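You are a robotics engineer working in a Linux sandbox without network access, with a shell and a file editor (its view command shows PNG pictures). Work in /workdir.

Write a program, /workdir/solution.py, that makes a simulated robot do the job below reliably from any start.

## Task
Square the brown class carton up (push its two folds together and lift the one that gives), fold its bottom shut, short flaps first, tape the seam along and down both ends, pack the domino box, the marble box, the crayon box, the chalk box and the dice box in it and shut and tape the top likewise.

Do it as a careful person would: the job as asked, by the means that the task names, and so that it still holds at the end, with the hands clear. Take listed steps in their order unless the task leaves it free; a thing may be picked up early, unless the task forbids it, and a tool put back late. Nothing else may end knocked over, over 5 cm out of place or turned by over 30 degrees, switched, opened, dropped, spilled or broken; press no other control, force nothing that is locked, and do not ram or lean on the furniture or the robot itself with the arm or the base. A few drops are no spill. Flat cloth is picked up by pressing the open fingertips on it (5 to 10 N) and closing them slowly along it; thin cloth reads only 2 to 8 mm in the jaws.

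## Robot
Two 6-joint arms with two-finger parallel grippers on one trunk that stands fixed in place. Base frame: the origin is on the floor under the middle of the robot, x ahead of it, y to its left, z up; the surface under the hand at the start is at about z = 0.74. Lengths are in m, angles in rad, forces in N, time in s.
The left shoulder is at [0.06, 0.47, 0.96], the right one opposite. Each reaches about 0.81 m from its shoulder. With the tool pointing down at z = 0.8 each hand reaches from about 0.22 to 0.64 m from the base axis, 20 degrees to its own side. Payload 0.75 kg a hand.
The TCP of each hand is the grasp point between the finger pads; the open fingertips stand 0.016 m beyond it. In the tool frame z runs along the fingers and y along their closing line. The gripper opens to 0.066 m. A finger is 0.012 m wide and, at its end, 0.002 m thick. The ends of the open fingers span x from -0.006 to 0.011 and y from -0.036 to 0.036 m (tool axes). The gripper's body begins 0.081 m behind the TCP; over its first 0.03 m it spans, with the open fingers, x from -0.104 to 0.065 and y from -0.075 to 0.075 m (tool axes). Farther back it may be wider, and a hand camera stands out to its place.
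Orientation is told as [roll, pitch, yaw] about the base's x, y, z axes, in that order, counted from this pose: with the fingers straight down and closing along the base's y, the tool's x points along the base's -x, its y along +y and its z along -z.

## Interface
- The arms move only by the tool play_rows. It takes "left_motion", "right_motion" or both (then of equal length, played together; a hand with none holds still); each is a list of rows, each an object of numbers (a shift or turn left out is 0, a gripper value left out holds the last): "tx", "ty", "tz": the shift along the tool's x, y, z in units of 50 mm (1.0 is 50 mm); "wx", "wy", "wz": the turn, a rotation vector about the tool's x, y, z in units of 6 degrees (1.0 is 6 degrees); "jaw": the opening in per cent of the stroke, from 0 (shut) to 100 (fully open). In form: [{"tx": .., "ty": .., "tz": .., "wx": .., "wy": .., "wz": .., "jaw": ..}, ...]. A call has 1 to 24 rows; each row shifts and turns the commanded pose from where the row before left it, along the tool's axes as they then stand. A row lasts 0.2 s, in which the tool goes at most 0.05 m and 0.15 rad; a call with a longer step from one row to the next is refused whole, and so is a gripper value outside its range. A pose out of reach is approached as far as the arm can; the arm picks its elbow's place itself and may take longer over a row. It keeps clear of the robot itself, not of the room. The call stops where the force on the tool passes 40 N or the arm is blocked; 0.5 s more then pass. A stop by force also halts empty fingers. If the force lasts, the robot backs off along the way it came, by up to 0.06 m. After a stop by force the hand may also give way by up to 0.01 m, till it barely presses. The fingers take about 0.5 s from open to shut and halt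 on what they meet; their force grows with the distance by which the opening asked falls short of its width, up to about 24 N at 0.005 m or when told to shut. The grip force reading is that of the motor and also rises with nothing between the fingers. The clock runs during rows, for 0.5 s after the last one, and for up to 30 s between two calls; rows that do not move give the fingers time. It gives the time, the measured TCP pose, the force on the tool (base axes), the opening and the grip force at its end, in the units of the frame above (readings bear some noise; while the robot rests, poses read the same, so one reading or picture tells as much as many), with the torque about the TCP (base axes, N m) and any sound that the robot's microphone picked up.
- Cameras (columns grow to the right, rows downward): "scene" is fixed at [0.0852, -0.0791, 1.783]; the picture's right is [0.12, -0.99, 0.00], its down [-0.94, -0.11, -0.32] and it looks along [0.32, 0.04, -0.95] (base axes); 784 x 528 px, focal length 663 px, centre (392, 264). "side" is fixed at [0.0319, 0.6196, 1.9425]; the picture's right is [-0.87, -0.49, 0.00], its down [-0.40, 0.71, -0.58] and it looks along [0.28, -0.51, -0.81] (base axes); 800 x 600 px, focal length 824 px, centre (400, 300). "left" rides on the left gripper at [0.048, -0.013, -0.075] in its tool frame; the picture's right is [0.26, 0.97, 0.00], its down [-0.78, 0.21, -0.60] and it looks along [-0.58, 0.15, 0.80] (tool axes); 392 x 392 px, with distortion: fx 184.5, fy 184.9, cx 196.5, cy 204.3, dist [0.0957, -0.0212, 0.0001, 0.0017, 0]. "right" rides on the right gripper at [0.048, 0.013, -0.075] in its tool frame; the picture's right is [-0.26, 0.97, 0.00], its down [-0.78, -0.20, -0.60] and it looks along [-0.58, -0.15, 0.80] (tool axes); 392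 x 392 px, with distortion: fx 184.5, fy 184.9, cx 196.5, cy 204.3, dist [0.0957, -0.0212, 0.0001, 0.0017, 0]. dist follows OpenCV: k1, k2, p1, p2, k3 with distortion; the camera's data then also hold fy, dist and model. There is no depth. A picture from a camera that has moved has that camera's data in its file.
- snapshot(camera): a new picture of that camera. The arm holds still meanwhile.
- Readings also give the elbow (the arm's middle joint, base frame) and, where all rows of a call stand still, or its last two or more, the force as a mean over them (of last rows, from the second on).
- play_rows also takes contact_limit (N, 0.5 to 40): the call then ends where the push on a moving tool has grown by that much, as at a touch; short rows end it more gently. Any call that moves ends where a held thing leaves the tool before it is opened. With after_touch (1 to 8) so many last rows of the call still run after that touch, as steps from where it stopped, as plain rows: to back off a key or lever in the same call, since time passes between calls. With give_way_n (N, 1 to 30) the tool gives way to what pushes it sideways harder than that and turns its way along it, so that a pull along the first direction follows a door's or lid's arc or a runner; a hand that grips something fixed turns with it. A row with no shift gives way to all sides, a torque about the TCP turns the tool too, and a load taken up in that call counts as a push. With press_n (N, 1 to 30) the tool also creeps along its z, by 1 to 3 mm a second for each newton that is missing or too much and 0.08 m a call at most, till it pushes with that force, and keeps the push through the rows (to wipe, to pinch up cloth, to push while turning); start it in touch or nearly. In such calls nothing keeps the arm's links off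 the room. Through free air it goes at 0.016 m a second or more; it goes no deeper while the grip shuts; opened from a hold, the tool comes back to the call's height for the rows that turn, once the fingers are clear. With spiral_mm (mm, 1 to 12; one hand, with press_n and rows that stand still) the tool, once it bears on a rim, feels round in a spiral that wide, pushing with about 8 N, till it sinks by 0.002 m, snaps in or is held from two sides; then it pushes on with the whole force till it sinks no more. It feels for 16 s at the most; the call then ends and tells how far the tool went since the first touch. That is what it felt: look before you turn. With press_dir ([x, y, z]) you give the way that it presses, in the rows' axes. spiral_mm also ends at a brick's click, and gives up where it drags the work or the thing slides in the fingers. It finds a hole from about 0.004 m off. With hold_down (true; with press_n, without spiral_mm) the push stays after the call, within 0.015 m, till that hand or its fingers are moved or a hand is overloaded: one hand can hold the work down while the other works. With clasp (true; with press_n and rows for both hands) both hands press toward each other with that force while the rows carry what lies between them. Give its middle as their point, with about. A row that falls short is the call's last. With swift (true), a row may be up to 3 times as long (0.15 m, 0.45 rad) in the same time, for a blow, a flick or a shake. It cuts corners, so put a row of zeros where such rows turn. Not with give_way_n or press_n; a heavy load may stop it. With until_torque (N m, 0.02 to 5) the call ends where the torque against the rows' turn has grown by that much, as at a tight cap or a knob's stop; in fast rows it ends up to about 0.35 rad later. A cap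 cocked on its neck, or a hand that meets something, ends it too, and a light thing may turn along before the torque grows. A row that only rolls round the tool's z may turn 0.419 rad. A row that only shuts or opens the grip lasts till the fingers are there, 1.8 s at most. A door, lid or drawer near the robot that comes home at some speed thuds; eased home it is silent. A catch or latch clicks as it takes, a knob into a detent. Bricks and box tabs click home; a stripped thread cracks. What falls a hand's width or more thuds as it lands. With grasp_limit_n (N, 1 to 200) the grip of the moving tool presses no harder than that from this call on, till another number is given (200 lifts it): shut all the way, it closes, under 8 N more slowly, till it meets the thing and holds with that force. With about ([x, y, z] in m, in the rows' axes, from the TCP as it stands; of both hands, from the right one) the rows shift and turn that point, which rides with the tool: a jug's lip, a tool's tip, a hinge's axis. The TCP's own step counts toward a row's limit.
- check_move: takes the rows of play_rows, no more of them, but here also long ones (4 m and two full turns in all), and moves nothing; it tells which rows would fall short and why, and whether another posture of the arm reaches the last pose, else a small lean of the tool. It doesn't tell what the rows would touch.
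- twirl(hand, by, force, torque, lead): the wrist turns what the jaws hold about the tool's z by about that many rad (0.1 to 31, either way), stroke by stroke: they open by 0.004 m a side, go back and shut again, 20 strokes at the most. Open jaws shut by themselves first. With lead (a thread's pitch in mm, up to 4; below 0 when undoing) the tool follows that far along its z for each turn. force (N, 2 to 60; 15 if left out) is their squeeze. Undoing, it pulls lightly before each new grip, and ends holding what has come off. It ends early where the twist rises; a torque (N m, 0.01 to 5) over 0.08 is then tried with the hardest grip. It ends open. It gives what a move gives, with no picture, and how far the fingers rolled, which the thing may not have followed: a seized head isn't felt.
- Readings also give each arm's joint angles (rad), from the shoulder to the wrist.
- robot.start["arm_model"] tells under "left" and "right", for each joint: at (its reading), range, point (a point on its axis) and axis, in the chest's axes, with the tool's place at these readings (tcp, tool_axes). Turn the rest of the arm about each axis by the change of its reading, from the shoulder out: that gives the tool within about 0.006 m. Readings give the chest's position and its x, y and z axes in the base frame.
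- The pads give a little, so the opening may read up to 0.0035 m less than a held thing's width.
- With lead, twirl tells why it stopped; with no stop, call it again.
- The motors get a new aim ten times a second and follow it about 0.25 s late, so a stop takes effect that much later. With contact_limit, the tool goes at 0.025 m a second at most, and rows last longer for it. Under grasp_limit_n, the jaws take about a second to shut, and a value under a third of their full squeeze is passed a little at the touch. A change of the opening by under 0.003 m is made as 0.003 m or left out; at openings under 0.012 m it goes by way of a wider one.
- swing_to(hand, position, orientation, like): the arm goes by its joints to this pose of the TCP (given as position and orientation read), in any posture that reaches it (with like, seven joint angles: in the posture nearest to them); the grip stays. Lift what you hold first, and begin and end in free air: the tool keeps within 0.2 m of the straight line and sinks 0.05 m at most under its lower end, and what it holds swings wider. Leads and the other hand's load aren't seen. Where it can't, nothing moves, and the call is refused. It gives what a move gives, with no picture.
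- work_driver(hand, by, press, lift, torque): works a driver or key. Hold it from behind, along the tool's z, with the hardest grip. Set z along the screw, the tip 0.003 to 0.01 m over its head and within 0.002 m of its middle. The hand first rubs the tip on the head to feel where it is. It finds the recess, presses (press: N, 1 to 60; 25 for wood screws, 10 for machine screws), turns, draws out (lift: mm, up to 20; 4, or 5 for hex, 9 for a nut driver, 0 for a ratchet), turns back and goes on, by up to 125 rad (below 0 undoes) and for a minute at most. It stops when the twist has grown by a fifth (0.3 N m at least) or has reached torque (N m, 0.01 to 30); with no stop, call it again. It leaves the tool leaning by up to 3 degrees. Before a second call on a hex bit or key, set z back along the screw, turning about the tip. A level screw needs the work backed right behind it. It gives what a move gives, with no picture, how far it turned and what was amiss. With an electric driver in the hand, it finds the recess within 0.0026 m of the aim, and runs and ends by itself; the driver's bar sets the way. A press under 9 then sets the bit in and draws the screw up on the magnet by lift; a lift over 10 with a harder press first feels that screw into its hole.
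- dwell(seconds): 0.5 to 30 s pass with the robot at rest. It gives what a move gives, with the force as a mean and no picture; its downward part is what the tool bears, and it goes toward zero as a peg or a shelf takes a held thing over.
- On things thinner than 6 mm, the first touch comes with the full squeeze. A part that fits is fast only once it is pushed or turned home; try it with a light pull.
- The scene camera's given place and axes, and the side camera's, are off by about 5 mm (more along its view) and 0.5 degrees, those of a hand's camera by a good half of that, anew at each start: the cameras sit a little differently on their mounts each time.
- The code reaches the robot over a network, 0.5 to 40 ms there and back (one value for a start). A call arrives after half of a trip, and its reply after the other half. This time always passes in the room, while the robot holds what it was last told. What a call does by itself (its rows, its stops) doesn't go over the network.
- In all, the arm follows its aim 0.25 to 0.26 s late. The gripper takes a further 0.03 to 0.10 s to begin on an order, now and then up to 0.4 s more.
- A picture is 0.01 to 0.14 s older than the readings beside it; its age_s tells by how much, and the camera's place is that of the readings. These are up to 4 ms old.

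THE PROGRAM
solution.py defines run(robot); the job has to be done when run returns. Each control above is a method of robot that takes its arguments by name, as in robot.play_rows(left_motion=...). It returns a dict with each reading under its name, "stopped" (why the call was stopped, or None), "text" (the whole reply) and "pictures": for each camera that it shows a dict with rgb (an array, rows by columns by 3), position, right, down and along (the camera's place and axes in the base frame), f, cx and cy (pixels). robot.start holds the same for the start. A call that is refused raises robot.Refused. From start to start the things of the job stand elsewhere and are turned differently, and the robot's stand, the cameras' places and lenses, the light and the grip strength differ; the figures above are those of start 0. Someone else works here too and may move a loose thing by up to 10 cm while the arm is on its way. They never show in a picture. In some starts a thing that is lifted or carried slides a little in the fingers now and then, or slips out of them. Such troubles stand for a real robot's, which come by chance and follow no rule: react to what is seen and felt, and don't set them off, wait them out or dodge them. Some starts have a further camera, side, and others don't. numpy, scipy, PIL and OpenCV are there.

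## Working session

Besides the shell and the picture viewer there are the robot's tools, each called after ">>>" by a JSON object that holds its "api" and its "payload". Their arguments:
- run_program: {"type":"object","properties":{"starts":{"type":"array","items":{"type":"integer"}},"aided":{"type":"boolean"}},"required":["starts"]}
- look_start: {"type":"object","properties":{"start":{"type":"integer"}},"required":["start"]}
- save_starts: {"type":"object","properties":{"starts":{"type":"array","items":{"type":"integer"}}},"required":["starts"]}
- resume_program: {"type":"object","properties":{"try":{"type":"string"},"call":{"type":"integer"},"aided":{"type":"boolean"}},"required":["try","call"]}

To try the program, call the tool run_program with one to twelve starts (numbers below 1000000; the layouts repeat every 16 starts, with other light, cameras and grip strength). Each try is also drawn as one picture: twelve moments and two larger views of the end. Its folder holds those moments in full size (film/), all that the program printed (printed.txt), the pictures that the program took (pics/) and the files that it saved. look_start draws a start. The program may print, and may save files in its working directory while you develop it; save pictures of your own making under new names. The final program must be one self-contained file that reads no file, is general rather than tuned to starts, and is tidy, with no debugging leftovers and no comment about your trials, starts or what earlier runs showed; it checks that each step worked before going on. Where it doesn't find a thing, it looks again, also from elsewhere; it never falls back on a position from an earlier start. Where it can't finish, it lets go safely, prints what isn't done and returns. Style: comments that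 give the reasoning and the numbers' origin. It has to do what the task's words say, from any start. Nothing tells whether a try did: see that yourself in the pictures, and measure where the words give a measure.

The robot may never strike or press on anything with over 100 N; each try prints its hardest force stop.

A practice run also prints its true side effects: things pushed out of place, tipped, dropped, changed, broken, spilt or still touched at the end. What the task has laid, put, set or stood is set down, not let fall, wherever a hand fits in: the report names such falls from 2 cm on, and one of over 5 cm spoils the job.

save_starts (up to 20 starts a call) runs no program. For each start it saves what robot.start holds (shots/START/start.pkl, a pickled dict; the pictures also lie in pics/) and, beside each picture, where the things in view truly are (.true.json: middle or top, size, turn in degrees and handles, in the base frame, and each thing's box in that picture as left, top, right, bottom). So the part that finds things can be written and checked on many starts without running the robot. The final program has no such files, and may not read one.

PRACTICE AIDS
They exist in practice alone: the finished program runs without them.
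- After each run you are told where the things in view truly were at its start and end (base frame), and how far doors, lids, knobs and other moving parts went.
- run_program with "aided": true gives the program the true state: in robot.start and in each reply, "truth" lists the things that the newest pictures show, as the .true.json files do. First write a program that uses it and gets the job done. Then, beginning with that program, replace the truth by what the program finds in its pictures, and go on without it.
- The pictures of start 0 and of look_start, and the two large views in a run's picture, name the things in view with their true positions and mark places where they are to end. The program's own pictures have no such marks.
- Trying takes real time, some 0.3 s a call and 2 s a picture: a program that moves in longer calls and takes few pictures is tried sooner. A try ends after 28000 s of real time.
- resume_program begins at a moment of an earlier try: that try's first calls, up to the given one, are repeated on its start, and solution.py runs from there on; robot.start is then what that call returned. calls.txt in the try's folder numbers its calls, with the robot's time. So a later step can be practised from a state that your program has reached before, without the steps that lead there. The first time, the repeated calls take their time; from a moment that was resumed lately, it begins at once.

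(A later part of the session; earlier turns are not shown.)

```bash
cd /workdir; sed -n 1,130p src/40_job.py
```

```text
# ---------------------------------------------------------------- the job
class Job:
    def __init__(self, robot):
        self.arms = Arms(robot)
        self.things = dict(BOUNDS)      # what the hands and the carton have to keep clear of
        self.eyes = Eyes(self.arms, self.things)
        self.blank = self.carton = self.gun = None
        self.gun_home = None            # where the gun is put back
        self.stroke = np.array([-0.005, -0.04])      # from and to which height the roller goes down an end
        self.load = None                # the hand that carries the gun or a box, and the way to put that back

    def clearance(self, points, but=()):
        return min(thing.distance(points) for name, thing in self.things.items() if name not in but)

    def hand_room(self, hand, poses, opening=STROKE):
        return min(reach(hand, poses), self.clearance(np.vstack([hand_points(pose, opening) for pose in poses]), ['beyond']))

    def park(self, *hands):
        self.arms.travel({hand: PARKED[hand] for hand in hands or HANDS}, dict.fromkeys(hands or HANDS, 100))
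        for hand in hands or HANDS:
            if np.linalg.norm(self.arms.missing(hand)) > 0.016:      # more than friction explains: the count of the rows is out
                self.arms.sent[hand] = self.arms.read_pose(hand)

    @staticmethod
    def clear_of(hand, pose, by):
        """The pose backed off along the fingers by this much, or as far as the arm allows; or else one above it."""
        choice = [backed(pose, by * part) for part in (1, 0.85, 0.7, 0.55, 0.4)] + [shifted(backed(pose, by * part), by * 0.6 * Z) for part in (0.25, 0)]
        return next((each for each in choice if reach(hand, [each], -1) > 0.004), pose)

    @staticmethod
    def raised(hand, pose, by):
        """The pose lifted by this much, or as far as the arm allows. If need be, the hand leans toward its shoulder
        as it rises, or is drawn that way."""
        inward = unit(level(SHOULDER[hand] - pose[0]))
        choice = ((pose[0] + by * part * Z + near * inward, turn(np.cross(Z, inward), by * pitch) @ pose[1])
                  for part in (1, 0.75, 0.5, 0.25) for near in (0, 0.02, 0.04, 0.07) for pitch in (0, 50, 100, 150))
        return next((each for each in choice if reach(hand, [each], -1) > 0.004), pose)

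    def arrive(self, goals, jaws, back=0.05, tolerance=0.003):
        """Travel to well behind the goals, take out the arms' errors nearer to them, and go in along the fingers."""
        self.arms.travel({hand: self.clear_of(hand, pose, back + 0.06) for hand, pose in goals.items()}, jaws)
        for hand in goals:
            self.arms.correct(hand)
        self.arms.follow({hand: [self.clear_of(hand, pose, back)] for hand, pose in goals.items()}, step=0.025)
        self.arms.settle(*goals, rounds=2, tolerance=tolerance)
        self.arms.follow({hand: [pose] for hand, pose in goals.items()}, step=0.02)
        self.arms.settle(*goals, rounds=2, tolerance=tolerance)

    def withdraw(self, *hands, by=0.11):
        for hand in hands:
            self.arms.yield_up(hand)
        self.arms.follow({hand: [self.clear_of(hand, self.arms.aim[hand], by)] for hand in hands}, step=0.02)

    def unload(self, hand):
        """Lift a hand that presses on the carton straight up: on a slant it would drag the carton along."""
        self.arms.yield_up(hand)
        self.arms.shift(hand, 0.035 * Z, step=0.012)
        self.arms.settle(hand, rounds=1)

    def pinch(self, *hands):
        self.arms.grip(dict.fromkeys(hands, 0))
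        for hand in hands:
            if not 0.0012 < self.arms.width(hand) < 0.012:
                raise Snag(f'the {hand} hand has no flap in its fingers')

    def drag(self, start, end, jaw):
        """Press the right hand on what lies just under the first pose, and take that along to the second: the
        fingertips hold better on it than it does on the table."""
        arms = self.arms
        self.arrive({'right': start}, {'right': jaw})
        arms.touch_down('right')
        sunk = Z * (arms.pose('right')[0] - start[0])[2]
        arms.go('right', shifted(start, sunk))
        arms.press('right', 12)
        self.note('pressed', sunk, arms.force('right'))
        arms.track(lambda part: {'right': shifted(between(start, end, part), sunk)}, np.linspace(0, 1, 7)[1:], pieces=3, free=Z)
        arms.settle('right', rounds=2, free=Z)
        self.withdraw('right')
        self.park('right')

    def survey(self):
        self.park()
        self.eyes.calibrate()
        self.things.update(self.eyes.goods(self.eyes.blank()))
        self.find_gun()

    # -------------------------------------------------------- squaring up
    def stop_room(self, blank, ahead):
        return min(ROOM, self.hand_room('left', [stop_pose(blank, ahead, corner) for corner in (0, 50, 95)], 0))

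    def stop_place(self, blank):
        return max((0, -0.015, 0.015), key=lambda ahead: self.stop_room(blank, ahead))

    def room_to_square(self, blank, floor=-1):
        def rooms():
            yield self.clearance(blank.footprint()) + 0.012
            yield self.hand_room('right', [lifter_pose(blank, 0), lifter_pose(blank, 97)])
            yield self.stop_room(blank, self.stop_place(blank))
            yield self.hand_room('right', self.tube_pinch(replace(blank, corner=45), 0, 35))
        return least_of(rooms(), floor)

    def make_room(self):
        """Slide the flat carton to where both folds can be reached and it can rise freely."""
        before = -np.inf
        for _ in range(4):
            blank, room = self.blank, self.room_to_square(self.blank)
            if room > 0.8 * ROOM or -0.01 < room < before + 0.002:      # it turns only as long as it also slides
                return
            grid = itertools.product(np.arange(0.38, 0.5, 0.015), np.arange(-0.26, 0.0, 0.01), range(-110, -69, 5))
            places = sorted((Blank(np.array([x, y, 0]), yaw) for x, y, yaw in grid),
                            key=lambda b: np.linalg.norm(b.footprint() - blank.footprint()))
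            goal = roomiest(places, self.room_to_square, 'square the carton')
            self.note('slide', blank, goal, self.room_to_square(blank), self.room_to_square(goal))
            if room > max(0.004, self.room_to_square(goal) - 0.01):
                return
            self.slide_flat(goal)
            before = room

    def slide_flat(self, goal):
        self.drag(*(tip_at(at.at(0.09, z=0.028), frame(lean(at.u, 5), at.u)) for at in (self.blank, goal)), 100)
        self.blank = replace(goal, corner=self.blank.corner)
        self.see_blank()

    def see_blank(self):
        self.blank = self.blank and self.eyes.tube(self.blank)
        if not self.blank or self.blank.corner < 10:
            self.blank = self.eyes.blank()
```

```bash
cd /workdir; sed -n 820,1038p src/40_job.py
```

```text
        self.note('over', room)
        self.carry(path, clasps, 0.013, down)

    # -------------------------------------------------------- packing
    def floor(self, place):
        """The height of what a box at this place stands on."""
        if self.carton.holds(place):
            return FLOOR
        return TABLE + BOARD[2] * (self.things['board'].distance([level(place) + TABLE * Z]) <= 0)

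    def box_in(self, views, name, near=None):
        def where(place):       # the gun is as blue as the chalk box
            return 0.15 < place[0] < 0.85 and abs(place[1]) < 0.8 and min(self.things[part].distance([place]) for part in ('gun', 'reel')) > 0.01

        return self.eyes.box_in(views, name, self.floor, where, near)

    def room_to_grip(self, hand, name, box, grip, floor=-1):
        """The fingers pass between the boxes by a near look, and need less room there than elsewhere."""
        def rooms():
            pose = box_grip(box, *grip)
            yield reach(hand, [backed(pose, 0.06), pose, shifted(pose, 0.05 * Z)]) + 0.005
            hull = np.vstack([hand_points(each, STROKE) for each in (pose, backed(pose, 0.06))])
            yield min(self.clearance(hull, ['beyond', 'board', name]) + 0.014, self.carton.block().distance(hull) + 0.005)
        return least_of(rooms(), floor)

    def stowing_grip(self, name, box):
        """The right hand's better hold for stowing the box from this place, and the room it has."""
        return max((self.room_to_grip('right', name, box, grip), grip) for grip in ((1, PACKING_PITCH, -1), (-1, PACKING_PITCH, -1)))

    def plan_hand_over(self, name):
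        """The left hand's hold on a box, and a place on the table where it can leave the box for the right hand."""
        box, size = self.things[name], BOXES[name]
        grips = ((toward, pitch, camera, tilt) for tilt in (0, 8, -8, 15, -15) for pitch in (25, 15, 35, 45) for camera in (-1, 1) for toward in (1, -1))
        grip = roomiest(grips, lambda grip, floor: self.room_to_grip('left', name, box, grip, floor), f'take the {name} box', enough=0.021)

        def room(spot, floor):
            def rooms():
                yield min(self.clearance(spot.footprint(), [name]), self.carton.block().distance(spot.footprint())) + 0.005
                yield self.room_to_grip('left', name, spot, (1, *grip[1:3]), floor)
                yield self.stowing_grip(name, spot)[0]
            return least_of(rooms(), floor)

        grid = itertools.product(np.arange(0.25, 0.56, 0.015), np.arange(-0.08, 0.16, 0.015), range(0, 211, 15))
        spots = (Block(np.array([x, y, TABLE + size[2]]), yaw, *size)
                 for x, y, yaw in sorted(grid, key=lambda g: np.hypot(g[0] - 0.32, g[1] - 0.04) + abs(g[2] - 105) / 1500))
        spot = roomiest(spots, room, f'hand the {name} box over', enough=0.021)
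        self.note('hand over', name, grip, self.room_to_grip('left', name, box, grip), spot.top, spot.yaw, room(spot, -1))
        return grip, spot

    def find_box(self, name):
        near = self.things[name].top
        self.things[name] = self.eyes.search(f'the {name} box', lambda views: self.box_in(views, name), HANDS[int(near[1] < 0)],
                                             near, self.carton.rim + FLAP + 0.04)

    def take(self, hand, name, grip):
        """Pick a box up; the fingers have 5 mm to spare on either side, so the hand looks from near by first.
        Returns False if the box turns out to be elsewhere."""
        arms, box = self.arms, self.things[name]
        pose = self.clear_of(hand, box_grip(box, *grip), 0.07)
        above = self.raised(hand, pose, 0.18 if hand == 'right' else 0.08)
        arms.travel({hand: above}, {hand: 100})
        arms.go(hand, pose)
        arms.settle(hand, rounds=2)
        seen = self.box_in([self.eyes.view(hand)], name, box)
        if seen is None or np.linalg.norm(seen.top - box.top) > 0.025 or abs(near_angle(seen.yaw - box.yaw, 0, 180)) > 15:
            arms.go(hand, above)
            self.park(hand)
            if seen is None:
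                self.find_box(name)
            else:
                self.things[name] = seen
            return False
        box = self.things[name] = replace(seen, yaw=near_angle(seen.yaw, box.yaw, 180))
        pose = box_grip(box, *grip)
        arms.go(hand, backed(pose, 0.032), step=0.02)
        arms.settle(hand, tolerance=0.002)
        arms.go(hand, pose, step=0.012)
        for _ in range(2):
            if arms.force(hand)[2] > 6 and arms.missing(hand)[2] < -0.008:      # the arm has strayed, and a finger is on the box
                arms.correct(hand, free=Z)
                arms.follow({hand: [backed(pose, 0.032), pose]}, step=0.012)
        arms.settle(hand, rounds=1, tolerance=0.002)
        self.note('at box', arms.missing(hand), arms.force(hand))
        if arms.missing(hand)[2] < -0.009:
            raise Snag(f'a finger has come down on the {name} box')
        arms.grip({hand: 0})
        if not -0.006 < arms.width(hand) - box.width < 0.009:      # the pads give, and a tilted hand reads more
            raise Snag(f'the {name} box is not in the fingers')
        self.load = hand, lambda: self.set_down(hand, box_grip(box, *grip[:3]))
        arms.go(hand, self.raised(hand, pose, ALOFT), step=0.02)
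        return True

    def set_down(self, hand, pose):
        arms = self.arms
        arms.travel({hand: self.raised(hand, pose, ALOFT + 0.06 * (hand == 'right'))}, step=0.03)
        arms.go(hand, shifted(pose, 0.02 * Z), step=0.025)
        arms.settle(hand, rounds=2)
        arms.go(hand, shifted(pose, -0.003 * Z), step=0.008)
        arms.let_go({hand: 100})
        self.load = None
        arms.go(hand, self.clear_of(hand, arms.aim[hand], 0.05), step=0.02)
        arms.go(hand, self.raised(hand, arms.aim[hand], 0.16 if hand == 'right' else 0.08))

    def stow(self, name):
        arms, path = self.arms, stowing(self.carton, name)
        arms.go('right', self.raised('right', arms.aim['right'], path[0][0][2] - arms.aim['right'][0][2] + 0.01), step=0.025)
        arms.travel({'right': path[0]}, step=0.03)
        arms.settle('right', rounds=2)
        for pose in path[1:]:
            arms.go('right', pose, step=0.012)
            self.note('stow', arms.missing('right'), arms.force('right'))
            # Friction keeps a sinking arm about 12 mm above its aim, until the bias has made up for that.
            if arms.missing('right')[2] < -0.022:
                raise Snag(f'the {name} box has met something on its way in')
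            arms.correct('right', free=Z if arms.force('right')[2] > 4 else None)
        arms.let_go({'right': 100 * min(1, (BOXES[name][1] + 0.011) / STROKE)})
        self.load = None
        arms.follow({'right': [backed(path[-1], 0.03), shifted(path[2], 0.01 * Z), path[1], path[0]]}, step=0.015)

    def get_box(self, name):
        """Get a box into the right hand, by way of the table if only the left hand reaches it."""
        needed = 0.018
        for _ in range(6):
            room, grip = self.stowing_grip(name, self.things[name])
            if room > needed:
                if self.take('right', name, grip):
                    return
                needed = 0.018
                continue
            grip, spot = self.plan_hand_over(name)
            if self.take('left', name, grip):
                self.things[name], needed = spot, 0
                self.set_down('left', box_grip(spot, 1, *grip[1:3]))
                self.park('left')
        raise Snag(f'the {name} box is never where it was seen')

    def pack(self, name):
        self.true_up()
        self.keep_at_bench(0.008)
        for other in [each for each in BOXES if each in self.things and each != name]:
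            self.things[other] = self.box_in([self.eyes.view()], other) or self.things[other]
        self.find_box(name)
        if self.carton.holds(self.things[name].top):
            del self.things[name]
            return
        self.get_box(name)
        self.stow(name)
        self.arms.grip({'right': 100})
        seen = self.box_in([self.eyes.view('right')], name, slot(self.carton, name))
        self.note('packed', seen and (seen.top - slot(self.carton, name).top) @ turn(Z, self.carton.yaw))
        if seen is None or not self.carton.holds(seen.top):
            raise Snag(f'the {name} box is not to be seen in the carton')
        del self.things[name]
        self.park()
        self.carton = self.eyes.carton(self.carton)

    # -------------------------------------------------------- the whole of it
    def come_away(self):
        """Put back what is carried, let go and park. Each move is tried, whatever became of the one before."""
        arms = self.arms
        moves = []
        if self.load and arms.width(self.load[0]) > 0.012:
            carrier, put_back = self.load
            moves += [lambda: arms.go(carrier, self.raised(carrier, arms.pose(carrier), max(0.06, 1.03 - arms.pose(carrier)[0][2])), step=0.02), put_back]
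        for hand in reversed(HANDS):       # the right hand pushes, the left one holds
            arms.yield_up(hand)
            if np.linalg.norm(arms.pose(hand)[0] - PARKED[hand][0]) > 0.05:
                opening = arms.width(hand) + (0.045 if 0.0012 < arms.width(hand) < 0.012 else 0.012)       # a flap needs more than a box
                moves += [lambda hand=hand, opening=opening: arms.let_go({hand: 100 * min(1, opening / STROKE)}),
                          lambda hand=hand: arms.go(hand, self.raised(hand, self.clear_of(hand, arms.pose(hand), 0.03), 0.03), step=0.015),
                          lambda hand=hand: arms.go(hand, self.raised(hand, arms.pose(hand), max(0.06, 1.05 - arms.pose(hand)[0][2])))]
        for move in moves + [self.park]:
            try:
                move()
            except Snag as snag:
                print(f'While coming away: {snag}.')
        self.load = None

    def look_again(self):
        try:
            self.carton = self.eyes.carton(self.carton)
        except Snag:
            if self.carton.corner < 80:      # while it is slanted it may topple, and is then squared up anew
                self.blank, self.carton = self.eyes.tube(self.eyes.blank()), None
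            else:
                raise

    def persist(self, what, step):
        """Every step sets out from what is seen, so that it can be tried again. Returns whether it has been done."""
        for attempt in range(6):
            try:
                if attempt and self.carton:
                    self.look_again()
                step()
                return True
            except (Snag, ValueError, cv2.error) as snag:       # a picture that shows too little makes a fit fail
                print(f'Trying to {what}: {snag}.')
                self.note('SNAG', what, snag, trail(snag))
                self.check('snag')
                self.come_away()
        return False

    def steps(self):
        def sealing(side):
            return [(f'shut the {side} and tape one half of it', self.tape_half), ('turn the carton round', self.turn_round),
                    (f'tape the other half of the {side}', self.tape_half)]

        return [('look round', self.survey), ('square the carton up', self.square), ('stand the carton up', self.stand_up),
                ('pull the carton square', self.true_up), *sealing('bottom'), ('turn the carton over', self.turn_over),
                *((f'pack the {name} box', partial(self.pack, name)) for name in BOXES), *sealing('top'),
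                ('put the tape gun back', self.return_gun)]


def run(robot):
    job = Job(robot)
    steps = job.steps()
    while steps and job.persist(*steps[0]):
        del steps[0]
    print('Not done: ' + '; '.join(what for what, _ in steps) + '.' if steps else 'The carton is packed and taped.')
```

```bash
cd /workdir; cat src/00_head.py src/10_arms.py
```

```text
"""Square up a carton, shut and tape its bottom, pack five boxes in it, and shut and tape its top."""
import itertools
from dataclasses import dataclass, field, replace
from functools import cached_property, partial

import cv2
import numpy as np
from scipy.optimize import least_squares
from scipy.spatial.transform import Rotation

# ---------------------------------------------------------------- geometry
# Lengths are in m and angles in degrees, except for joints (rad). A pose is (TCP, tool axes as columns).
X, Y, Z = np.eye(3)
HANDS = ('left', 'right')
TABLE = 0.74
TIP = 0.016          # the fingertips stand this far beyond the TCP
STROKE = 0.066       # the widest opening
FULL_GRIP = 200      # the grasp limit that means none


class Snag(Exception):
    """A step cannot be planned or did not go as planned."""


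def sin(deg):
    return np.sin(np.radians(deg))


def cos(deg):
    return np.cos(np.radians(deg))


def unit(v):
    return np.asarray(v, float) / np.linalg.norm(v)


def way(deg):
    """The level direction at this bearing from the base's x."""
    return np.array([cos(deg), sin(deg), 0.0])


def bearing(v):
    return np.degrees(np.arctan2(v[1], v[0]))


def level(v):
    return np.array([v[0], v[1], 0.0])


def near_angle(deg, ref, period=360):
    return ref + (deg - ref + period / 2) % period - period / 2


def turn(axis, deg):
    k = np.cross(np.eye(3), unit(axis))
    return np.eye(3) + sin(deg) * k + (1 - cos(deg)) * k @ k


CUBE = np.array(list(itertools.product((-0.5, 0.5), repeat=3)))
CIRCLE = np.array([way(deg) for deg in range(0, 360, 30)])


def cuboid(middle, yaw, size):
    return middle + (CUBE * size) @ turn(Z, yaw).T


def lean(toward, deg):
    """The tool's z when the hand's body leans this way from upright."""
    return -Z * cos(deg) - unit(toward) * sin(deg)


def frame(z, x):
    """Tool axes with this z, and x (the hand camera's side) as near to the given way as can be."""
    z = unit(z)
    x = unit(x - z * (z @ x))
    return np.column_stack([x, np.cross(z, x), z])


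def tip_at(point, axes, side=0.0):
    """The pose that puts a fingertip, `side` from the middle along the tool's y, at this point."""
    return point - axes[:, 2] * TIP - axes[:, 1] * side, axes


def shifted(pose, by):
    return pose[0] + by, pose[1]


def backed(pose, by):
    return shifted(pose, -by * pose[1][:, 2])


def between(a, b, part):
    twist = Rotation.from_matrix(a[1].T @ b[1]).as_rotvec()
    return a[0] + (b[0] - a[0]) * part, a[1] @ Rotation.from_rotvec(twist * part).as_matrix()


def rows_needed(a, b, step):
    """A row turns by 4 rad for each metre of its step, and stays under the robot's limit of 0.15 rad."""
    angle = np.arccos(np.clip((np.trace(a[1].T @ b[1]) - 1) / 2, -1, 1))
    return int(max(1, np.ceil(np.linalg.norm(b[0] - a[0]) / step), np.ceil(angle / np.clip(4 * step, 0.05, 0.14))))


# ---------------------------------------------------------------- the arm's kinematics
# Link lengths and joint ranges as robot.start["arm_model"] gives them; the third of the seven joints is fixed.
SHOULDER = {'left': np.array([0.06, 0.47, 0.96]), 'right': np.array([0.06, -0.47, 0.96])}
MIRROR = {'left': -1.0, 'right': 1.0}
ELBOW = np.array([0.06, 0.0, 0.3])
UPPER_ARM, FOREARM, WRIST_TO_TCP = np.linalg.norm(ELBOW), 0.3, 0.2
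ELBOW_SET = np.arctan2(ELBOW[0], ELBOW[2])
JOINT_LOW = np.array([-3.054, -1.815, 0.035, -3.054, -1.8326, -3.054])
JOINT_HIGH = np.array([3.054, 1.2217, 3.1067, 3.054, 2.199, 3.054])
TOOL_IN_WRIST = np.array([[0, 0, 1.0], [0, 1, 0], [-1, 0, 0]])
TOOL_DOWN = np.diag([-1.0, 1, -1])


def spin(axis, rad):
    c, s, i, j = np.cos(rad), np.sin(rad), (axis + 1) % 3, (axis + 2) % 3
    m = np.eye(3)
    m[i, i], m[i, j], m[j, i], m[j, j] = c, -s, s, c
    return m


def forward(hand, q):
    s = MIRROR[hand]
    upper = spin(2, s * q[0]) @ spin(1, q[1])
    fore = upper @ spin(1, q[2] - np.pi / 2)
    axes = fore @ spin(0, s * q[3]) @ spin(1, q[4]) @ spin(0, s * q[5]) @ TOOL_IN_WRIST
    return SHOULDER[hand] + upper @ ELBOW + fore[:, 0] * FOREARM + axes[:, 2] * WRIST_TO_TCP, axes


def inverse(hand, pose, near=None):
    """The joints for a pose, whatever their ranges, or None. The wrist can take a pose in two ways: the one nearer
    to `near` is given, or else the usual one, unless the wrist is nearly straight and would be wound up twice."""
    s, d = MIRROR[hand], pose[0] - pose[1][:, 2] * WRIST_TO_TCP - SHOULDER[hand]
    far = np.linalg.norm(d)
    if not 0.05 < far < UPPER_ARM + FOREARM - 0.001:
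        return None
    yaw = np.arctan2(d[1], d[0])
    pitch = np.arctan2(np.hypot(d[0], d[1]), d[2]) - ELBOW_SET - np.arccos(
        (UPPER_ARM ** 2 + far ** 2 - FOREARM ** 2) / (2 * UPPER_ARM * far))
    bend = np.pi + ELBOW_SET - np.arccos((UPPER_ARM ** 2 + FOREARM ** 2 - far ** 2) / (2 * UPPER_ARM * FOREARM))
    m = (spin(2, yaw) @ spin(1, pitch + bend - np.pi / 2)).T @ pose[1] @ TOOL_IN_WRIST.T
    both = [np.array([s * yaw, pitch, bend, s * np.arctan2(k * m[1, 0], -k * m[2, 0]),
                      k * np.arccos(np.clip(m[0, 0], -1, 1)), s * np.arctan2(k * m[0, 1], k * m[0, 2])]) for k in (1, -1)]
    if near is None:
        return both[bool(both[0][4] < 0.8 and abs(both[0][3]) + abs(both[0][5]) > 4.4)]
    return min((near_angle(q, near, 2 * np.pi) for q in both), key=lambda q: np.abs(q - near).sum())


def reach(hand, poses, least_bend=0.25):
    """The room (m) that is left to the arm along these poses: to full stretch, to being folded up against its own
    shoulder, to the joints' ends and to a straight wrist (0.1 rad counts as 0.02 m). Below zero, it cannot do them."""
    room, q = 1.0, None
    for pose in poses:
        far = np.linalg.norm(pose[0] - pose[1][:, 2] * WRIST_TO_TCP - SHOULDER[hand])
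        room = min(room, 0.602 - far, far - 0.145)
        q = inverse(hand, pose, q)
        if q is not None:
            room = min(room, 0.2 * min((q - JOINT_LOW).min(), (JOINT_HIGH - q).min(), abs(q[4]) - least_bend))
    return room


def hand_points(pose, opening):
    """Points on the hull of the gripper: fingers, rail, both cameras and wrist housing (sizes from its data sheet)."""
    w, rail = opening / 2, 0.075
    finger = [(x * back / 0.08, w + 0.002 + 0.45 * back, TIP - back) for back in (0, 0.015, 0.03, 0.045, 0.06, 0.08) for x in (-0.018, 0.018)]
    half = finger + [(0.025, rail, -0.083), (-0.025, rail, -0.083), (0.025, rail, -0.11), (-0.025, rail, -0.11),
                     (0.062, 0.02, -0.072), (0.062, 0.02, -0.11), (-0.06, 0.022, -0.085), (-0.104, 0.022, -0.088),
                     (-0.104, 0.022, -0.125), (0.03, 0.03, -0.16), (-0.03, 0.03, -0.16), (0.03, 0.03, -0.22), (-0.03, 0.03, -0.22)]
    return pose[0] + np.vstack([half, np.multiply(half, (1, -1, 1))]) @ pose[1].T


class Arms:
    """Moves the two arms. The joints are soft, so each hand has an aim (where the tool is to be) and a bias
    (how far beyond the aim the motors are sent), which grows with what the readings show to be missing.
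    All poses are true ones, in which the joints' offsets are allowed for, except for what is read and sent."""

    def __init__(self, robot):
        self.robot, self.reply, self.sounds = robot, robot.start, []
        self.sent, self.aim, self.bias = {}, {}, {}
        self.squeeze = FULL_GRIP
        self.offsets = {hand: np.zeros(6) for hand in HANDS}
        for hand in HANDS:
            self.sent[hand] = self.read_pose(hand)
            self.yield_up(hand)

    def read_pose(self, hand):
        axes = Rotation.from_euler('xyz', self.reply[hand + '_orientation']).as_matrix() @ TOOL_DOWN
        return np.array(self.reply[hand + '_position']), axes

    def joints(self, hand):
        return np.array(self.reply[hand + '_joint angles'])[[0, 1, 3, 4, 5, 6]] + self.offsets[hand]

    def pose(self, hand):
        return forward(hand, self.joints(hand))

    def force(self, hand):
        return np.array(self.reply[hand + '_contact_force'])

    def width(self, hand):
        return self.reply[hand + '_grip_width']

    def missing(self, hand):
        return self.aim[hand][0] - self.pose(hand)[0]

    def call(self, name, **arguments):
        try:
            reply = getattr(self.robot, name)(**arguments)
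        except self.robot.Refused as refusal:
            raise Snag(str(refusal)) from refusal
        if 'left_position' in reply:
            self.reply = reply
        for line in reply['text'].splitlines():
            if line.startswith('heard:'):
                self.sounds += [word.strip() for word in line[len('heard:'):].split(',')]
        return reply

    def wait(self, seconds):
        self.call('dwell', seconds=seconds)

    def yield_up(self, hand):
        """Aim at where the tool is: the next move takes the load off it."""
        self.aim[hand], self.bias[hand] = self.pose(hand), (np.zeros(3), np.eye(3))

    def posture(self, hand, pose, near):
        """The joints for the pose with the bias on it, or with as much of the bias as the arm can reach."""
        shift, twist = self.bias[hand]
        full = pose[0] + shift, twist @ pose[1]
        for part in (1, 0.75, 0.5, 0.25, 0):
            joints = inverse(hand, between(pose, full, part), near)
            if joints is not None:
                return joints
        raise Snag(f'the {hand} arm does not reach {pose[0].round(2)}')

    def follow(self, paths, jaws=None, step=0.03, **options):
        """Take each hand through its poses (the same number for both), in straight lines of `step` a row."""
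        rows, last, joints = {hand: [] for hand in paths}, dict(self.sent), {hand: self.joints(hand) for hand in paths}
        for poses in zip(*paths.values()):
            joints = {hand: self.posture(hand, pose, joints[hand]) for hand, pose in zip(paths, poses)}
            goals = {hand: forward(hand, np.clip(joints[hand] - self.offsets[hand], JOINT_LOW + 0.01, JOINT_HIGH - 0.01)) for hand in paths}
            count = max(rows_needed(last[hand], goal, step) for hand, goal in goals.items())
            for hand, goal in goals.items():
                rows[hand] += [between(last[hand], goal, (i + 1) / count) for i in range(count)]
                last[hand] = goal
        for first in range(0, len(next(iter(rows.values()))), 24):
            self.play({hand: rows[hand][first:first + 24] for hand in paths}, jaws or {}, options)
        for hand in paths:
            self.aim[hand] = paths[hand][-1]

    def play(self, rows, jaws, options):
        motions, ends = {}, {}
        for hand, poses in rows.items():
            motion = motions[hand + '_motion'] = []
            for (p0, r0), (p1, r1) in zip([self.sent[hand]] + poses, poses):
                twist = Rotation.from_matrix(r0.T @ r1).as_rotvec(degrees=True) / 6
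                motion.append(dict(zip(('tx', 'ty', 'tz', 'wx', 'wy', 'wz'), map(float, [*r0.T @ (p1 - p0) / 0.05, *twist]))))
            if hand in jaws:
                motion[0]['jaw'] = float(jaws[hand])
            ends[hand] = poses[-1]
        reply = self.call('play_rows', **motions, **options)
        self.sent.update(ends)
        short = [hand for hand in rows if hand + ' hand out of reach' in reply['text']]
        if reply['stopped'] or short:
            # The robot then counts on from where the tool is; after a stop it does so for both hands.
            for hand in HANDS if reply['stopped'] else short:
                self.sent[hand] = self.read_pose(hand)
                self.yield_up(hand)
            raise Snag(reply['stopped'] or f'the {short[0]} arm fell short of its pose')

    def go(self, hand, pose, jaw=None, **options):
        self.follow({hand: [pose]}, None if jaw is None else {hand: jaw}, **options)

    def shift(self, hand, by, **options):
        self.go(hand, shifted(self.aim[hand], by), **options)

    def grip(self, jaws, newtons=FULL_GRIP):
        options, self.squeeze = {'grasp_limit_n': newtons} if newtons != self.squeeze else {}, newtons
        self.follow({hand: [self.aim[hand]] for hand in jaws}, jaws, **options)

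    def let_go(self, jaws):
        """Take the load off first, or the hands would spring away as the fingers open; but keep what makes up for
        the arm's own sag, or they would drop onto the table."""
        for hand in jaws:
            lift = np.clip(self.bias[hand][0][2], 0, 0.012)
            self.aim[hand], self.bias[hand] = self.pose(hand), (lift * Z, np.eye(3))
        self.follow({hand: [self.aim[hand]] for hand in jaws}, step=0.01)
        try:
            self.grip(jaws)
        except Snag:        # a jolt has stopped the call, and with it the fingers
            self.grip(jaws)

    def correct(self, hand, free=None, gain=0.8, limit=0.045):
        """Add what is missing to the bias, but not along `free`, the way in which the hand bears on something."""
        shift, twist = self.bias[hand]
        error = self.missing(hand)
        if free is not None:
            error = error - free * (free @ error)
        shift = shift + gain * error
        off = Rotation.from_matrix(self.aim[hand][1] @ self.pose(hand)[1].T).as_rotvec()
        twist = (Rotation.from_rotvec(gain * off) * Rotation.from_matrix(twist)).as_rotvec()
        self.bias[hand] = (shift * min(1, limit / (np.linalg.norm(shift) + 1e-9)),
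                           Rotation.from_rotvec(twist * min(1, 0.12 / (np.linalg.norm(twist) + 1e-9))).as_matrix())
        return np.linalg.norm(error)

    def settle(self, *hands, tolerance=0.003, rounds=4, free=None, limit=0.045):
        """Creep onto the aim. Returns how far the worse hand still is from it."""
        for done in range(rounds + 1):
            before = dict(self.bias)
            error = max([self.correct(hand, free, limit=limit) for hand in hands])
            if error < tolerance or done == rounds:
                self.bias = before
                return error
            self.follow({hand: [self.aim[hand]] for hand in hands}, step=0.01)

    def track(self, poses_at, values, pieces=1, step=0.012, free=None, limit=0.045):
        """Follow {hand: pose} = poses_at(value) through the values under load, correcting after each piece."""
        for piece in np.array_split(np.asarray(values, float), pieces):
            poses = [poses_at(value) for value in piece]
            self.follow({hand: [p[hand] for p in poses] for hand in poses[0]}, step=step)
            for hand in poses[0]:
                self.correct(hand, free, limit=limit)

    def press(self, hand, newtons, limit=0.055):
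        """Send the hand on downward until it reads this force. An arm gives the more the farther out the hand is,
        about 2 mm a newton at 0.6 m from the shoulder."""
        give = 0.005 * np.sum(level(self.aim[hand][0] - SHOULDER[hand]) ** 2)
        for _ in range(7):
            lack = newtons - self.force(hand)[2]
            shift, twist = self.bias[hand]
            if self.missing(hand)[2] > 0.015:
                raise Snag(f'there is nothing under the {hand} hand to press on')
            if lack < 1 or shift[2] <= -limit:
                return
            self.bias[hand] = shift - Z * min(np.clip(give, 0.0006, 0.0018) * lack, 0.012), twist
            self.go(hand, self.aim[hand], step=0.006)

    def touch_down(self, *hands):
        """Sink onto what is just below. Friction in the joints is steady on the way, so a rise in force is the touch."""
        self.follow({hand: [shifted(self.aim[hand], -0.006 * Z)] for hand in hands}, step=0.006)
        free = {hand: self.force(hand)[2] for hand in hands}
        for _ in range(12):
            sinking = [hand for hand in hands if self.force(hand)[2] - free[hand] < 3]
            if not sinking:
                return
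            self.follow({hand: [shifted(self.aim[hand], -0.003 * Z)] for hand in sinking})
        raise Snag('nothing was felt under the hand')

    def glide(self, ways, jaws, step):
        """From one posture to another joint by joint, which keeps to the joints' ranges, never below the straight line."""
        count = int(np.ceil(max(np.abs(end - start).max() for start, end in ways.values()) / 0.11)) + 1
        paths = {hand: [] for hand in ways}
        for (hand, (start, end)), part in itertools.product(ways.items(), np.arange(1, count + 1) / count):
            pose = forward(hand, start + (end - start) * part)
            raised = shifted(pose, Z * max(0, between(forward(hand, start), forward(hand, end), part)[0][2] - pose[0][2]))
            paths[hand].append(raised if reach(hand, [raised]) > 0 else pose)
        self.follow(paths, jaws, step)

    def swing(self, hand, joints):
        """Returns whether the robot has found a way to this posture."""
        joints = joints - self.offsets[hand]
        position, axes = forward(hand, joints)
        try:
            self.call('swing_to', hand=hand, position=position.tolist(), like=np.insert(joints, 2, 0).tolist(),
                      orientation=Rotation.from_matrix(axes @ TOOL_DOWN).as_euler('xyz').tolist())
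        except Snag:
            return False
        self.sent[hand] = position, axes
        return True

    def travel(self, goals, jaws=None, step=0.045):
        """Through free air. Rows lose their way where the wrist is straight, so the arm swings across that."""
        ways = {}
        for hand, goal in goals.items():
            self.bias[hand], offsets = (np.zeros(3), np.eye(3)), self.offsets[hand]
            start, end = inverse(hand, self.sent[hand], self.joints(hand) - offsets), inverse(hand, goal)
            if end is None:
                raise Snag(f'the {hand} arm does not reach {goal[0].round(2)}')
            start = self.joints(hand) if start is None else start + offsets
            if (start - offsets)[4] * (end - offsets)[4] < 0:
                parts = (abs(start - offsets)[4] + np.array([-0.2, 0.2])) / abs(end - start)[4]
                before, beyond = start + np.outer(parts.clip(0, 1), end - start)
                self.glide({hand: (start, before)}, jaws, step)
                start = beyond if self.swing(hand, beyond) else before
            ways[hand] = start, end
        self.glide(ways, jaws, step)
        self.aim.update(goals)
```

```bash
cd /workdir; cat src/20_things.py; grep -n "def box_grip" -A60 src/30_poses.py; grep -n "def roomiest" -B3 -A22 src/*.py | head -60
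```

```text
# ---------------------------------------------------------------- the things of the job
# The carton, between the middles of its walls; its flaps are a little shorter than half its width.
LENGTH, WIDTH, WALL, FLAP = 0.243, 0.174, 0.101, 0.083
RIM_ON_FLAPS = TABLE + FLAP + WALL + 0.003     # height of the upper hinges while it stands on its lower flaps
RIM_ON_BOTTOM = TABLE + WALL + 0.005           # and while it stands on its shut bottom
FLOOR = TABLE + 0.009                         # the shut bottom is two layers of card
ENDS, SIDES = ('left', 'right'), ('near', 'far')
# What shows of it as it lies flat (the short flaps, the long flaps, the walls): from and to along it, half depth, height at left.
FLAT_FACES = (-0.118, 0.051, 0.135, 0.008), (0.051, 0.289, 0.1375, 0.014), (-0.1215, 0.293, 0.05, 0.009)
BOXES = {'domino': (0.115, 0.05, 0.036), 'marble': (0.075, 0.054, 0.038), 'crayon': (0.095, 0.055, 0.028),
         'chalk': (0.088, 0.052, 0.026), 'dice': (0.07, 0.044, 0.032)}
BOARD = (0.24, 0.26, 0.009)


@dataclass
class Block:
    """Something that stands on the table; `top` is the middle of its top face."""
    top: np.ndarray
    yaw: float
    length: float
    width: float
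    height: float = 0.0

    def shape(self):
        return [cuboid(self.top - Z * self.height / 2, self.yaw, (self.length, self.width, self.height))]

    def footprint(self):
        return outline(self.shape()[0][[0, 2, 6, 4]], 5)

    def distance(self, points):
        local = (points - self.top) @ turn(Z, self.yaw)
        out = np.column_stack([np.abs(local[:, :2]) - (self.length / 2, self.width / 2), local[:, 2]])
        return (np.linalg.norm(np.maximum(out, 0), axis=1) + np.minimum(out.max(axis=1), 0)).min()


# The work stays between the deck that the arms stand on and the distance at which they no longer reach the table.
BOUNDS = {'deck': Block(np.array([0.0, 0.0, 0.835]), 0, 0.4, 2), 'beyond': Block(np.array([0.84, 0.0, 1.1]), 0, 0.4, 2)}


def outline(corners, count=10):
    """Points along the edges of a polygon."""
    corners = np.asarray(corners)
    return np.concatenate(np.linspace(corners, np.roll(corners, 1, axis=0), count, endpoint=False))


@dataclass
class Blank:
    """The carton as it lies: flat, or opened to a tube by `corner`. `middle` is the middle of the long wall on
    the table, u runs along that wall to the right fold, and `ahead` from the bottom flaps to the top flaps."""
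    middle: np.ndarray
    yaw: float
    corner: float = 0.0

    @property
    def u(self):
        return way(self.yaw)

    @property
    def ahead(self):
        return way(self.yaw + 90)

    def at(self, u, ahead=0.0, z=0.0):
        return self.middle + u * self.u + ahead * self.ahead + Z * (TABLE + z)

    def footprint(self):
        left, right, deep = -LENGTH / 2, LENGTH / 2 + WIDTH, WALL / 2 + FLAP
        return outline([self.at(left, -deep), self.at(right, -deep), self.at(right, deep), self.at(left, deep)], 16)

    def shape(self):
        if self.corner == 0:
            return [np.array([self.at(u, side * deep, z) for u, z in ((left, low), (right, 0.014)) for side in (-1, 1)])
                    for left, right, deep, low in FLAT_FACES]
        return [np.array([self.at(end * LENGTH / 2 + up * cos(self.corner), side * (WALL / 2 + FLAP + 0.002), 0.003 + up * sin(self.corner))
                          for end in (-1, 1) for up in (0, WIDTH) for side in (-1, 1)])]


@dataclass
class Carton:
    """The carton as it stands. u runs from its left end to its right end, n from its near side to its far side.
    `flaps` holds how far each upper flap leans in from upright."""
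    middle: np.ndarray
    yaw: float
    rim: float
    corner: float = 90.0
    flaps: dict = field(default_factory=lambda: dict.fromkeys(ENDS + SIDES, 0.0))

    @property
    def u(self):
        return way(self.yaw)

    @property
    def n(self):
        return way(self.yaw + 90)

    def at(self, u, n=0.0, z=0.0):
        return self.middle + u * self.u + n * self.n + Z * (self.rim + z)

    def hinge(self, wall):
        """The middle of a flap's hinge, the way out of the carton there and the hinge's direction."""
        across, sign = way(self.yaw + self.corner), 1 if wall in ('right', 'far') else -1
        if wall in ENDS:      # the short flaps hang a card's thickness lower, to go under the long ones
            return self.at(sign * LENGTH / 2, z=-0.004), sign * np.cross(across, Z), across
        return self.at(0) + sign * WIDTH / 2 * across, sign * self.n, self.u

    def on_flap(self, wall, angle, radius, along=0.0, off=0.0):
        """A point of a flap bent in by `angle`, lifted off its outer face by `off`."""
        hinge, out, axis = self.hinge(wall)
        return hinge + along * axis + radius * (Z * cos(angle) - out * sin(angle)) + off * (out * cos(angle) + Z * sin(angle))

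    def corners(self):
        across = WIDTH / 2 * way(self.yaw + self.corner)
        return np.array([self.at(u * LENGTH / 2) + n * across for u, n in ((-1, -1), (1, -1), (1, 1), (-1, 1))])

    def edge(self, wall, radius):
        """The line across an upper flap at this distance from its hinge."""
        half = (WIDTH if wall in ENDS else LENGTH) / 2 - 0.003
        return self.on_flap(wall, self.flaps[wall], radius) + np.outer((-half, half), self.hinge(wall)[2])

    def shape(self):
        """Each wall down to the table, the upper flaps, and the bottom once that is shut."""
        upper = self.corners()
        lower = upper + Z * (TABLE - self.rim)
        walls = [np.array([upper[i], upper[i - 1], lower[i], lower[i - 1]]) for i in range(4)]
        flaps = [np.vstack([self.edge(wall, 0), self.edge(wall, FLAP)]) for wall in self.flaps]
        return walls + flaps + [lower] * (self.rim < RIM_ON_FLAPS - 0.04)

    def pose(self):
        return self.at(0, z=-WALL / 2), turn(Z, self.yaw)

    def edge_toward(self, direction, height):
        """The upright edge that lies most nearly this way, in the axes of the pose."""
        local = direction @ turn(Z, self.yaw)
        return np.array([np.copysign(LENGTH / 2, local[0]), np.copysign(WIDTH / 2, local[1]), height])

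    def footprint(self):
        return outline(self.corners() + Z * (TABLE - self.rim))

    def block(self):
        """The room that it takes with its flaps up and spread."""
        return Block(self.at(0, z=FLAP), self.yaw, LENGTH + 0.02, WIDTH + 0.05)

    def holds(self, place):
        return all(np.abs((place - self.middle) @ turn(Z, self.yaw))[:2] < (LENGTH / 2, WIDTH / 2))

    def folded(self, angle, *walls):
        return replace(self, flaps={**self.flaps, **dict.fromkeys(walls, angle)})

    def toward(self, goal, part):
        def mix(a, b):
            return a + part * (b - a)
        return Carton(mix(self.middle, goal.middle), mix(self.yaw, goal.yaw), mix(self.rim, goal.rim),
                      mix(self.corner, goal.corner), {wall: mix(self.flaps[wall], goal.flaps[wall]) for wall in goal.flaps})

    def nearby(self, reach=0.06, swing=20):
        """This carton at places around its own, the nearest first."""
        shifts, turns = np.arange(-reach, reach + 0.001, 0.01), np.arange(-swing, swing + 1, 5)
        grid = sorted(itertools.product(shifts, shifts, turns), key=lambda g: np.hypot(g[0], g[1]) + abs(g[2]) / 500)
        return (replace(self, middle=self.middle + (x, y, 0), yaw=self.yaw + yaw) for x, y, yaw in grid)


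def half_turned(carton):
    """The same shut carton with its ends' names swapped."""
    return replace(carton, yaw=carton.yaw - 180)


# The tape gun in its own axes (along the handle to the head, to the reel's side, across), from its roller's middle.
GUN_HANDLE, GUN_REEL = np.array([-0.235, 0.034, 0.0]), np.array([-0.106, 0.058, 0.0])
GUN_THICK, REEL_RADIUS, ROLLER_RADIUS = 0.058, 0.053, 0.013
# The hand takes the handle close behind the reel, leaning back so that its body clears the reel.
GUN_GRIP, GUN_GRIP_AXES = GUN_HANDLE + (0.038, 0.0, -0.01), frame(lean(-X, 46), X)


@dataclass
class Gun:
    """The tape gun as it lies: on its side with the reel up (1), or after a fall with the reel down (-1), or on edge
    with its tail on the table (0) or in the air (2). Its place is that of the handle, at the height of a lying one."""
    handle: np.ndarray
    yaw: float
    side: int = 1
    RESTS = {1: (0, 0), -1: (-5, -0.009), 0: (-5, -0.009), 2: (48, 0.139)}       # how it is pitched, and how far the handle is raised

    def pose(self):
        pitch, rise = self.RESTS[self.side]
        axes = turn(Z, self.yaw) @ turn(Y, pitch) @ turn(X, 90 * (1 - self.side))
        return self.handle + rise * Z - axes @ GUN_HANDLE, axes

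    def shape(self):
        """The handle, and what shows of the reel: its hub, the third of that which the frame leaves free, or the tape."""
        tape = np.vstack([REEL_RADIUS * CIRCLE + z * Z for z in (-0.024, 0.024)])
        reel = {1: 0.037 * CIRCLE + 0.027 * Z, -1: 0.037 * CIRCLE[1:6] - 0.027 * Z}.get(self.side, tape)
        roller, axes = self.pose()
        return [roller + part @ axes.T for part in (cuboid(GUN_HANDLE + 0.005 * X, 0, (0.13, 0.022, 0.028)), GUN_REEL + reel)]

    def near(self, other, distance, angle):
        return (self.side == other.side and np.linalg.norm(self.handle - other.handle) < distance
                and abs(near_angle(self.yaw - other.yaw, 0)) < angle)

    def blocks(self):
        roller, axes = self.pose()
        top = Z * GUN_THICK / 2
        return {'gun': Block(roller + axes @ (-0.145, 0.02, 0) + top, self.yaw, 0.31, 0.05, GUN_THICK),
                'reel': Block(roller + axes @ GUN_REEL + top, self.yaw, 2 * REEL_RADIUS, 2 * REEL_RADIUS, GUN_THICK)}


def holding(gun_pose):
    """The pose of the hand that holds the gun in this pose."""
    return gun_pose[0] + gun_pose[1] @ GUN_GRIP, gun_pose[1] @ GUN_GRIP_AXES


def held(hand_pose):
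    """The pose of the gun that the hand holds in this pose."""
    axes = hand_pose[1] @ GUN_GRIP_AXES.T
    return hand_pose[0] - axes @ GUN_GRIP, axes
101:def box_grip(box, toward, pitch, camera, tilt=0):
102-    """Fingers across a box, their tips up to 19 mm under its top. The hand leans by `pitch` toward one end (1 or -1),
103-    which leaves the box level, and by `tilt` to the side. `camera` is 1 with the camera toward that end, or else -1."""
104-    along, depth = toward * way(box.yaw), min(0.019, box.height - 0.003 - FINGER * abs(sin(tilt)))
105-    return tip_at(box.top - depth * Z, turn(along, tilt) @ frame(lean(along, pitch), camera * along))
106-
107-
108-# Toward which end and which side of the carton each box goes. Boxes of like height lie side by side, so that the
109-# finger between them clears the first one's edge. There is no room left on the floor for the dice box.
110-SLOTS = {'domino': (-1, -1), 'marble': (-1, 1), 'crayon': (1, 1), 'chalk': (1, -1), 'dice': (1, 1)}
111-ALOFT = 0.15            # a box that is carried so high passes over the others even when it swings and the arm sags
112-PACKING_PITCH = 16      # the hand leans away from the carton's end by this, for its camera to pass the short flap
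113-
114-
115-def slot(carton, name):
116-    """A box in its place in the carton: 12 mm from the end wall, or on the crayon box."""
117-    (end, side), (length, width, height) = SLOTS[name], BOXES[name]
118-    u, n, floor = LENGTH / 2 - 0.014 - length / 2, 0.018 + width / 2, FLOOR
119-    if name == 'dice':
120-        u, n, floor = 0.052, 0.018 + BOXES['crayon'][1] / 2, FLOOR + BOXES['crayon'][2]
121-    return Block(carton.at(end * u, side * n, floor + height - carton.rim), carton.yaw, length, width, height)
122-
123-
124-def stowing(carton, name):
125-    """The hand's way from above the flaps to a box's place. Its fingers widen to 0.15 m, so that it can be upright only
126-    in the middle of the carton: as it sinks and moves out to the wall, it rolls about the box's inner lower edge."""
127-    (end, side), box = SLOTS[name], slot(carton, name)
128-    point, axes = box_grip(box, -end, PACKING_PITCH, -1)
129-    edge, poses = box.top - box.height * Z - side * box.width / 2 * carton.n, []
130-    for height, tilt, inward in (0.215, 2, 1), (0.11, 4, 0.8), (0.07, 12, 0.4), (0.045, 18, 0.12), (0, 21, 0):
131-        roll = turn(carton.u, side * tilt * (0.75 if name == 'dice' else 1))
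132-        away = inward * (0.3 * level(carton.middle - box.top) + 0.7 * (carton.middle - box.top) @ carton.n * carton.n)
133-        poses.append((edge + roll @ (point - edge) + away + Z * max(0, FLOOR + height - edge[2], 0.4 * height), roll @ axes))
134-    return poses
135-
136-
137-@dataclass
138-class Clasp:
139-    """Open fingers round an upright edge of the carton, which centres itself between them; on a flat wall they would
140-    slip. `edge` is the place held, in the carton's own axes. The hand's body stands up from the level by `pitch`, with
141-    the camera above (1) or below (-1), and turns toward its own shoulder by up to `give`."""
142-    hand: str
143-    edge: np.ndarray
144-    pitch: float
145-    camera: int
146-    give: float = 0.0
147-
148-    @property
149-    def out(self):
150-        return unit(level(self.edge))
151-
152-    def pose(self, box, squeeze):
153-        middle, axes = box
154-        split = unit(np.sign(level(self.edge)))
155-        skew = np.clip(0.4 * near_angle(bearing(SHOULDER[self.hand] - middle - axes @ self.edge) - bearing(axes @ split), 0), -self.give, self.give)
156-        out = turn(Z, skew) @ split
157-        # As the carton rolls over, the pitch goes through zero, so that the hand's body is the upper part again.
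158-        side, pitch = turn(out, -skew) @ Z, self.pitch * axes[2, 2]
159-        # The fingertips span a right angle, so their middle is half the opening from the edge (less their own width).
160-        tips = self.edge - turn(Z, -skew) @ split * (FINGER - 0.006) - self.out * squeeze
161-        point, tool = tip_at(tips, frame(-out * cos(pitch) - side * sin(pitch), self.camera * side))
src/30_poses.py-6-FINGER = STROKE / 2
src/30_poses.py-7-
src/30_poses.py-8-
src/30_poses.py:9:def roomiest(options, room, what, enough=ROOM, least=0.0):
src/30_poses.py-10-    """The first option that leaves enough room, or else the one that leaves most."""
src/30_poses.py-11-    best, most = None, least
src/30_poses.py-12-    for option in options:
src/30_poses.py-13-        found = room(option, most)
src/30_poses.py-14-        if found >= enough:
src/30_poses.py-15-            return option
src/30_poses.py-16-        if found > most:
src/30_poses.py-17-            best, most = option, found
src/30_poses.py-18-    if best is None:
src/30_poses.py-19-        raise Snag(f'there is no room to {what}')
src/30_poses.py-20-    return best
src/30_poses.py-21-
src/30_poses.py-22-
src/30_poses.py-23-def least_of(rooms, floor):
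src/30_poses.py-24-    """The least of some rooms, which are worked out only while the result can still beat `floor`."""
src/30_poses.py-25-    least = np.inf
src/30_poses.py-26-    for room in rooms:
src/30_poses.py-27-        least = min(least, room)
src/30_poses.py-28-        if least <= floor:
src/30_poses.py-29-            break
src/30_poses.py-30-    return least
src/30_poses.py-31-
```

```bash
cd /workdir; cat dev/ho.py; cat dev/views.py; cat dev/ed.py; cat dev/final.py; cat dev/build.py
```

```text
exec(open('/workdir/dev/views.py').read())
import sys
st=state(sys.argv[1],int(sys.argv[2])); j=object.__new__(Job); vars(j).update({k:v[1] for k,v in st['job'].items()}); name=sys.argv[3]; size=BOXES[name]
print(j.carton.middle,j.carton.yaw,j.carton.flaps)
out=[]
for x,y,yaw in itertools.product(np.arange(0.25,0.5,0.01),np.arange(-0.04,0.16,0.01),range(0,180,10)):
    spot=Block(np.array([x,y,TABLE+size[2]]),yaw,*size)
    foot=min(j.clearance(spot.footprint(),[name]),j.carton.block().distance(spot.footprint()))
    if foot<0.005: continue
    for t in (1,-1):
        pose=box_grip(spot,t,PACKING_PITCH,-1); r=reach('right',[backed(pose,0.06),pose,shifted(pose,0.05*Z)])
        if r<0.012: continue
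        hull=np.vstack([hand_points(e,STROKE) for e in (pose,backed(pose,0.06))])
        out.append((x,y,yaw,t,foot,r,j.clearance(hull,['beyond','board',name]),j.carton.block().distance(hull)))
o=np.array(out)
for rmin in (0.012,0.02,0.025,0.03,0.04):
    s=o[o[:,5]>=rmin]; k=np.argsort(-np.minimum(np.minimum(s[:,7],s[:,4]),s[:,6]+0.009))[:3]; print(rmin); print(s[k])
exec(open('/workdir/dev/off.py').read())
import pickle, os
class U(pickle.Unpickler):
    def persistent_load(s, p): o = object.__new__(G[p[0]]); vars(o).update(p[1]); return o
def state(run, step=None):
    fs=sorted(glob.glob(f'/workdir/runs/{run}/state/*.pkl'),key=lambda f:int(os.path.basename(f)[:-4]))
    return U(open(fs[-1] if step is None else f'/workdir/runs/{run}/state/{step}.pkl','rb')).load()
def view(run, call, st=None):
    e=(st or state(run))['eyes']; f=glob.glob(f'/workdir/runs/{run}/shots/{call:04d}_*.jpg')[0]; cam=f.split('_')[-1][:-4]
    d=pickle.load(open(f'/workdir/runs/{run}/shots/{call:04d}.pkl','rb')); p=dict(d['picture'],rgb=cv2.imread(f)[...,::-1])
    pose=e['fixed'] if cam=='scene' else compose(forward(cam,d['joints'][cam]),e['mounts'][cam])
    v=View(p,pose,e['gains'][cam]); v.truth=d['truth']; return v
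import glob
def sub(a,b,n=1):
    "replace in whichever src file holds the text"
    hit=[f for f in glob.glob('/workdir/src/*.py')+['/workdir/dev/tail.py'] if a in open(f).read()]
    assert len(hit)==1,(len(hit),a[:80]); s=open(hit[0]).read(); assert n==0 or s.count(a)==n,(s.count(a),a[:80]); open(hit[0],'w').write(s.replace(a,b))
def swap(start,end,new):
    "replace from the text start up to (not including) the text end"
    hit=[f for f in glob.glob('/workdir/src/*.py')+['/workdir/dev/tail.py'] if start in open(f).read()]
    assert len(hit)==1,(len(hit),start); s=open(hit[0]).read(); assert s.count(start)==1,start; i=s.index(start); j=s.index(end,i+1) if end else len(s); open(hit[0],'w').write(s[:i]+new+s[j:])
# final.py : src/*.py without the development hooks -> solution.py
import glob,re,ast
s=''.join(open(f).read() for f in sorted(glob.glob('/workdir/src/*.py')))
lines=s.split('\n'); drop=set()
def hook(n):
    return isinstance(n,ast.Expr) and isinstance(n.value,ast.Call) and ast.unparse(n.value.func) in ('note','probe','self.note','self.check')
for n in ast.walk(ast.parse(s)):
    if hook(n) or isinstance(n,ast.If) and all(map(hook,n.body)) and not n.orelse: drop|=set(range(n.lineno-1,n.end_lineno))
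s='\n'.join(l for i,l in enumerate(lines) if i not in drop).rstrip()+'\n'
compile(s,'solution.py','exec'); assert not re.search(r'\b(note|probe|check|trail|truth)\(',s)
open('/workdir/solution.py','w').write(s); open('/workdir/dev/final_solution.py','w').write(s); print(len(s.split('\n')),'lines')
# build.py [run step] [-l last] : src/*.py + dev/tail.py -> solution.py ; prints the call to resume from
import sys,glob,re
a=sys.argv[1:]; last=None
if '-l' in a: i=a.index('-l'); last=int(a[i+1]); del a[i:i+2]
res=None; steps=None
if '-s' in a: i=a.index('-s'); steps=a[i+1]; del a[i:i+2]
if a:
    run=sorted(glob.glob('/workdir/runs/'+a[0]+'*'))[-1].split('/')[-1]; res=(run,int(a[1]))
    for l in open(f'/workdir/runs/{run}/log.txt'):
        if re.match(r'\d+ #### (step|end) %s\b'%a[1],l): print('resume',run,'call',l.split()[0])
s=''.join(open(f).read() for f in sorted(glob.glob('/workdir/src/*.py')))+open('/workdir/dev/tail.py').read()+(open('/workdir/dev/exp.py').read() if steps else '')+f'\nRESUME={res!r}\nLAST={last!r}\nSTEPS={steps!r}\n'
open('/workdir/solution.py','w').write(s); compile(s,'solution.py','exec')
```

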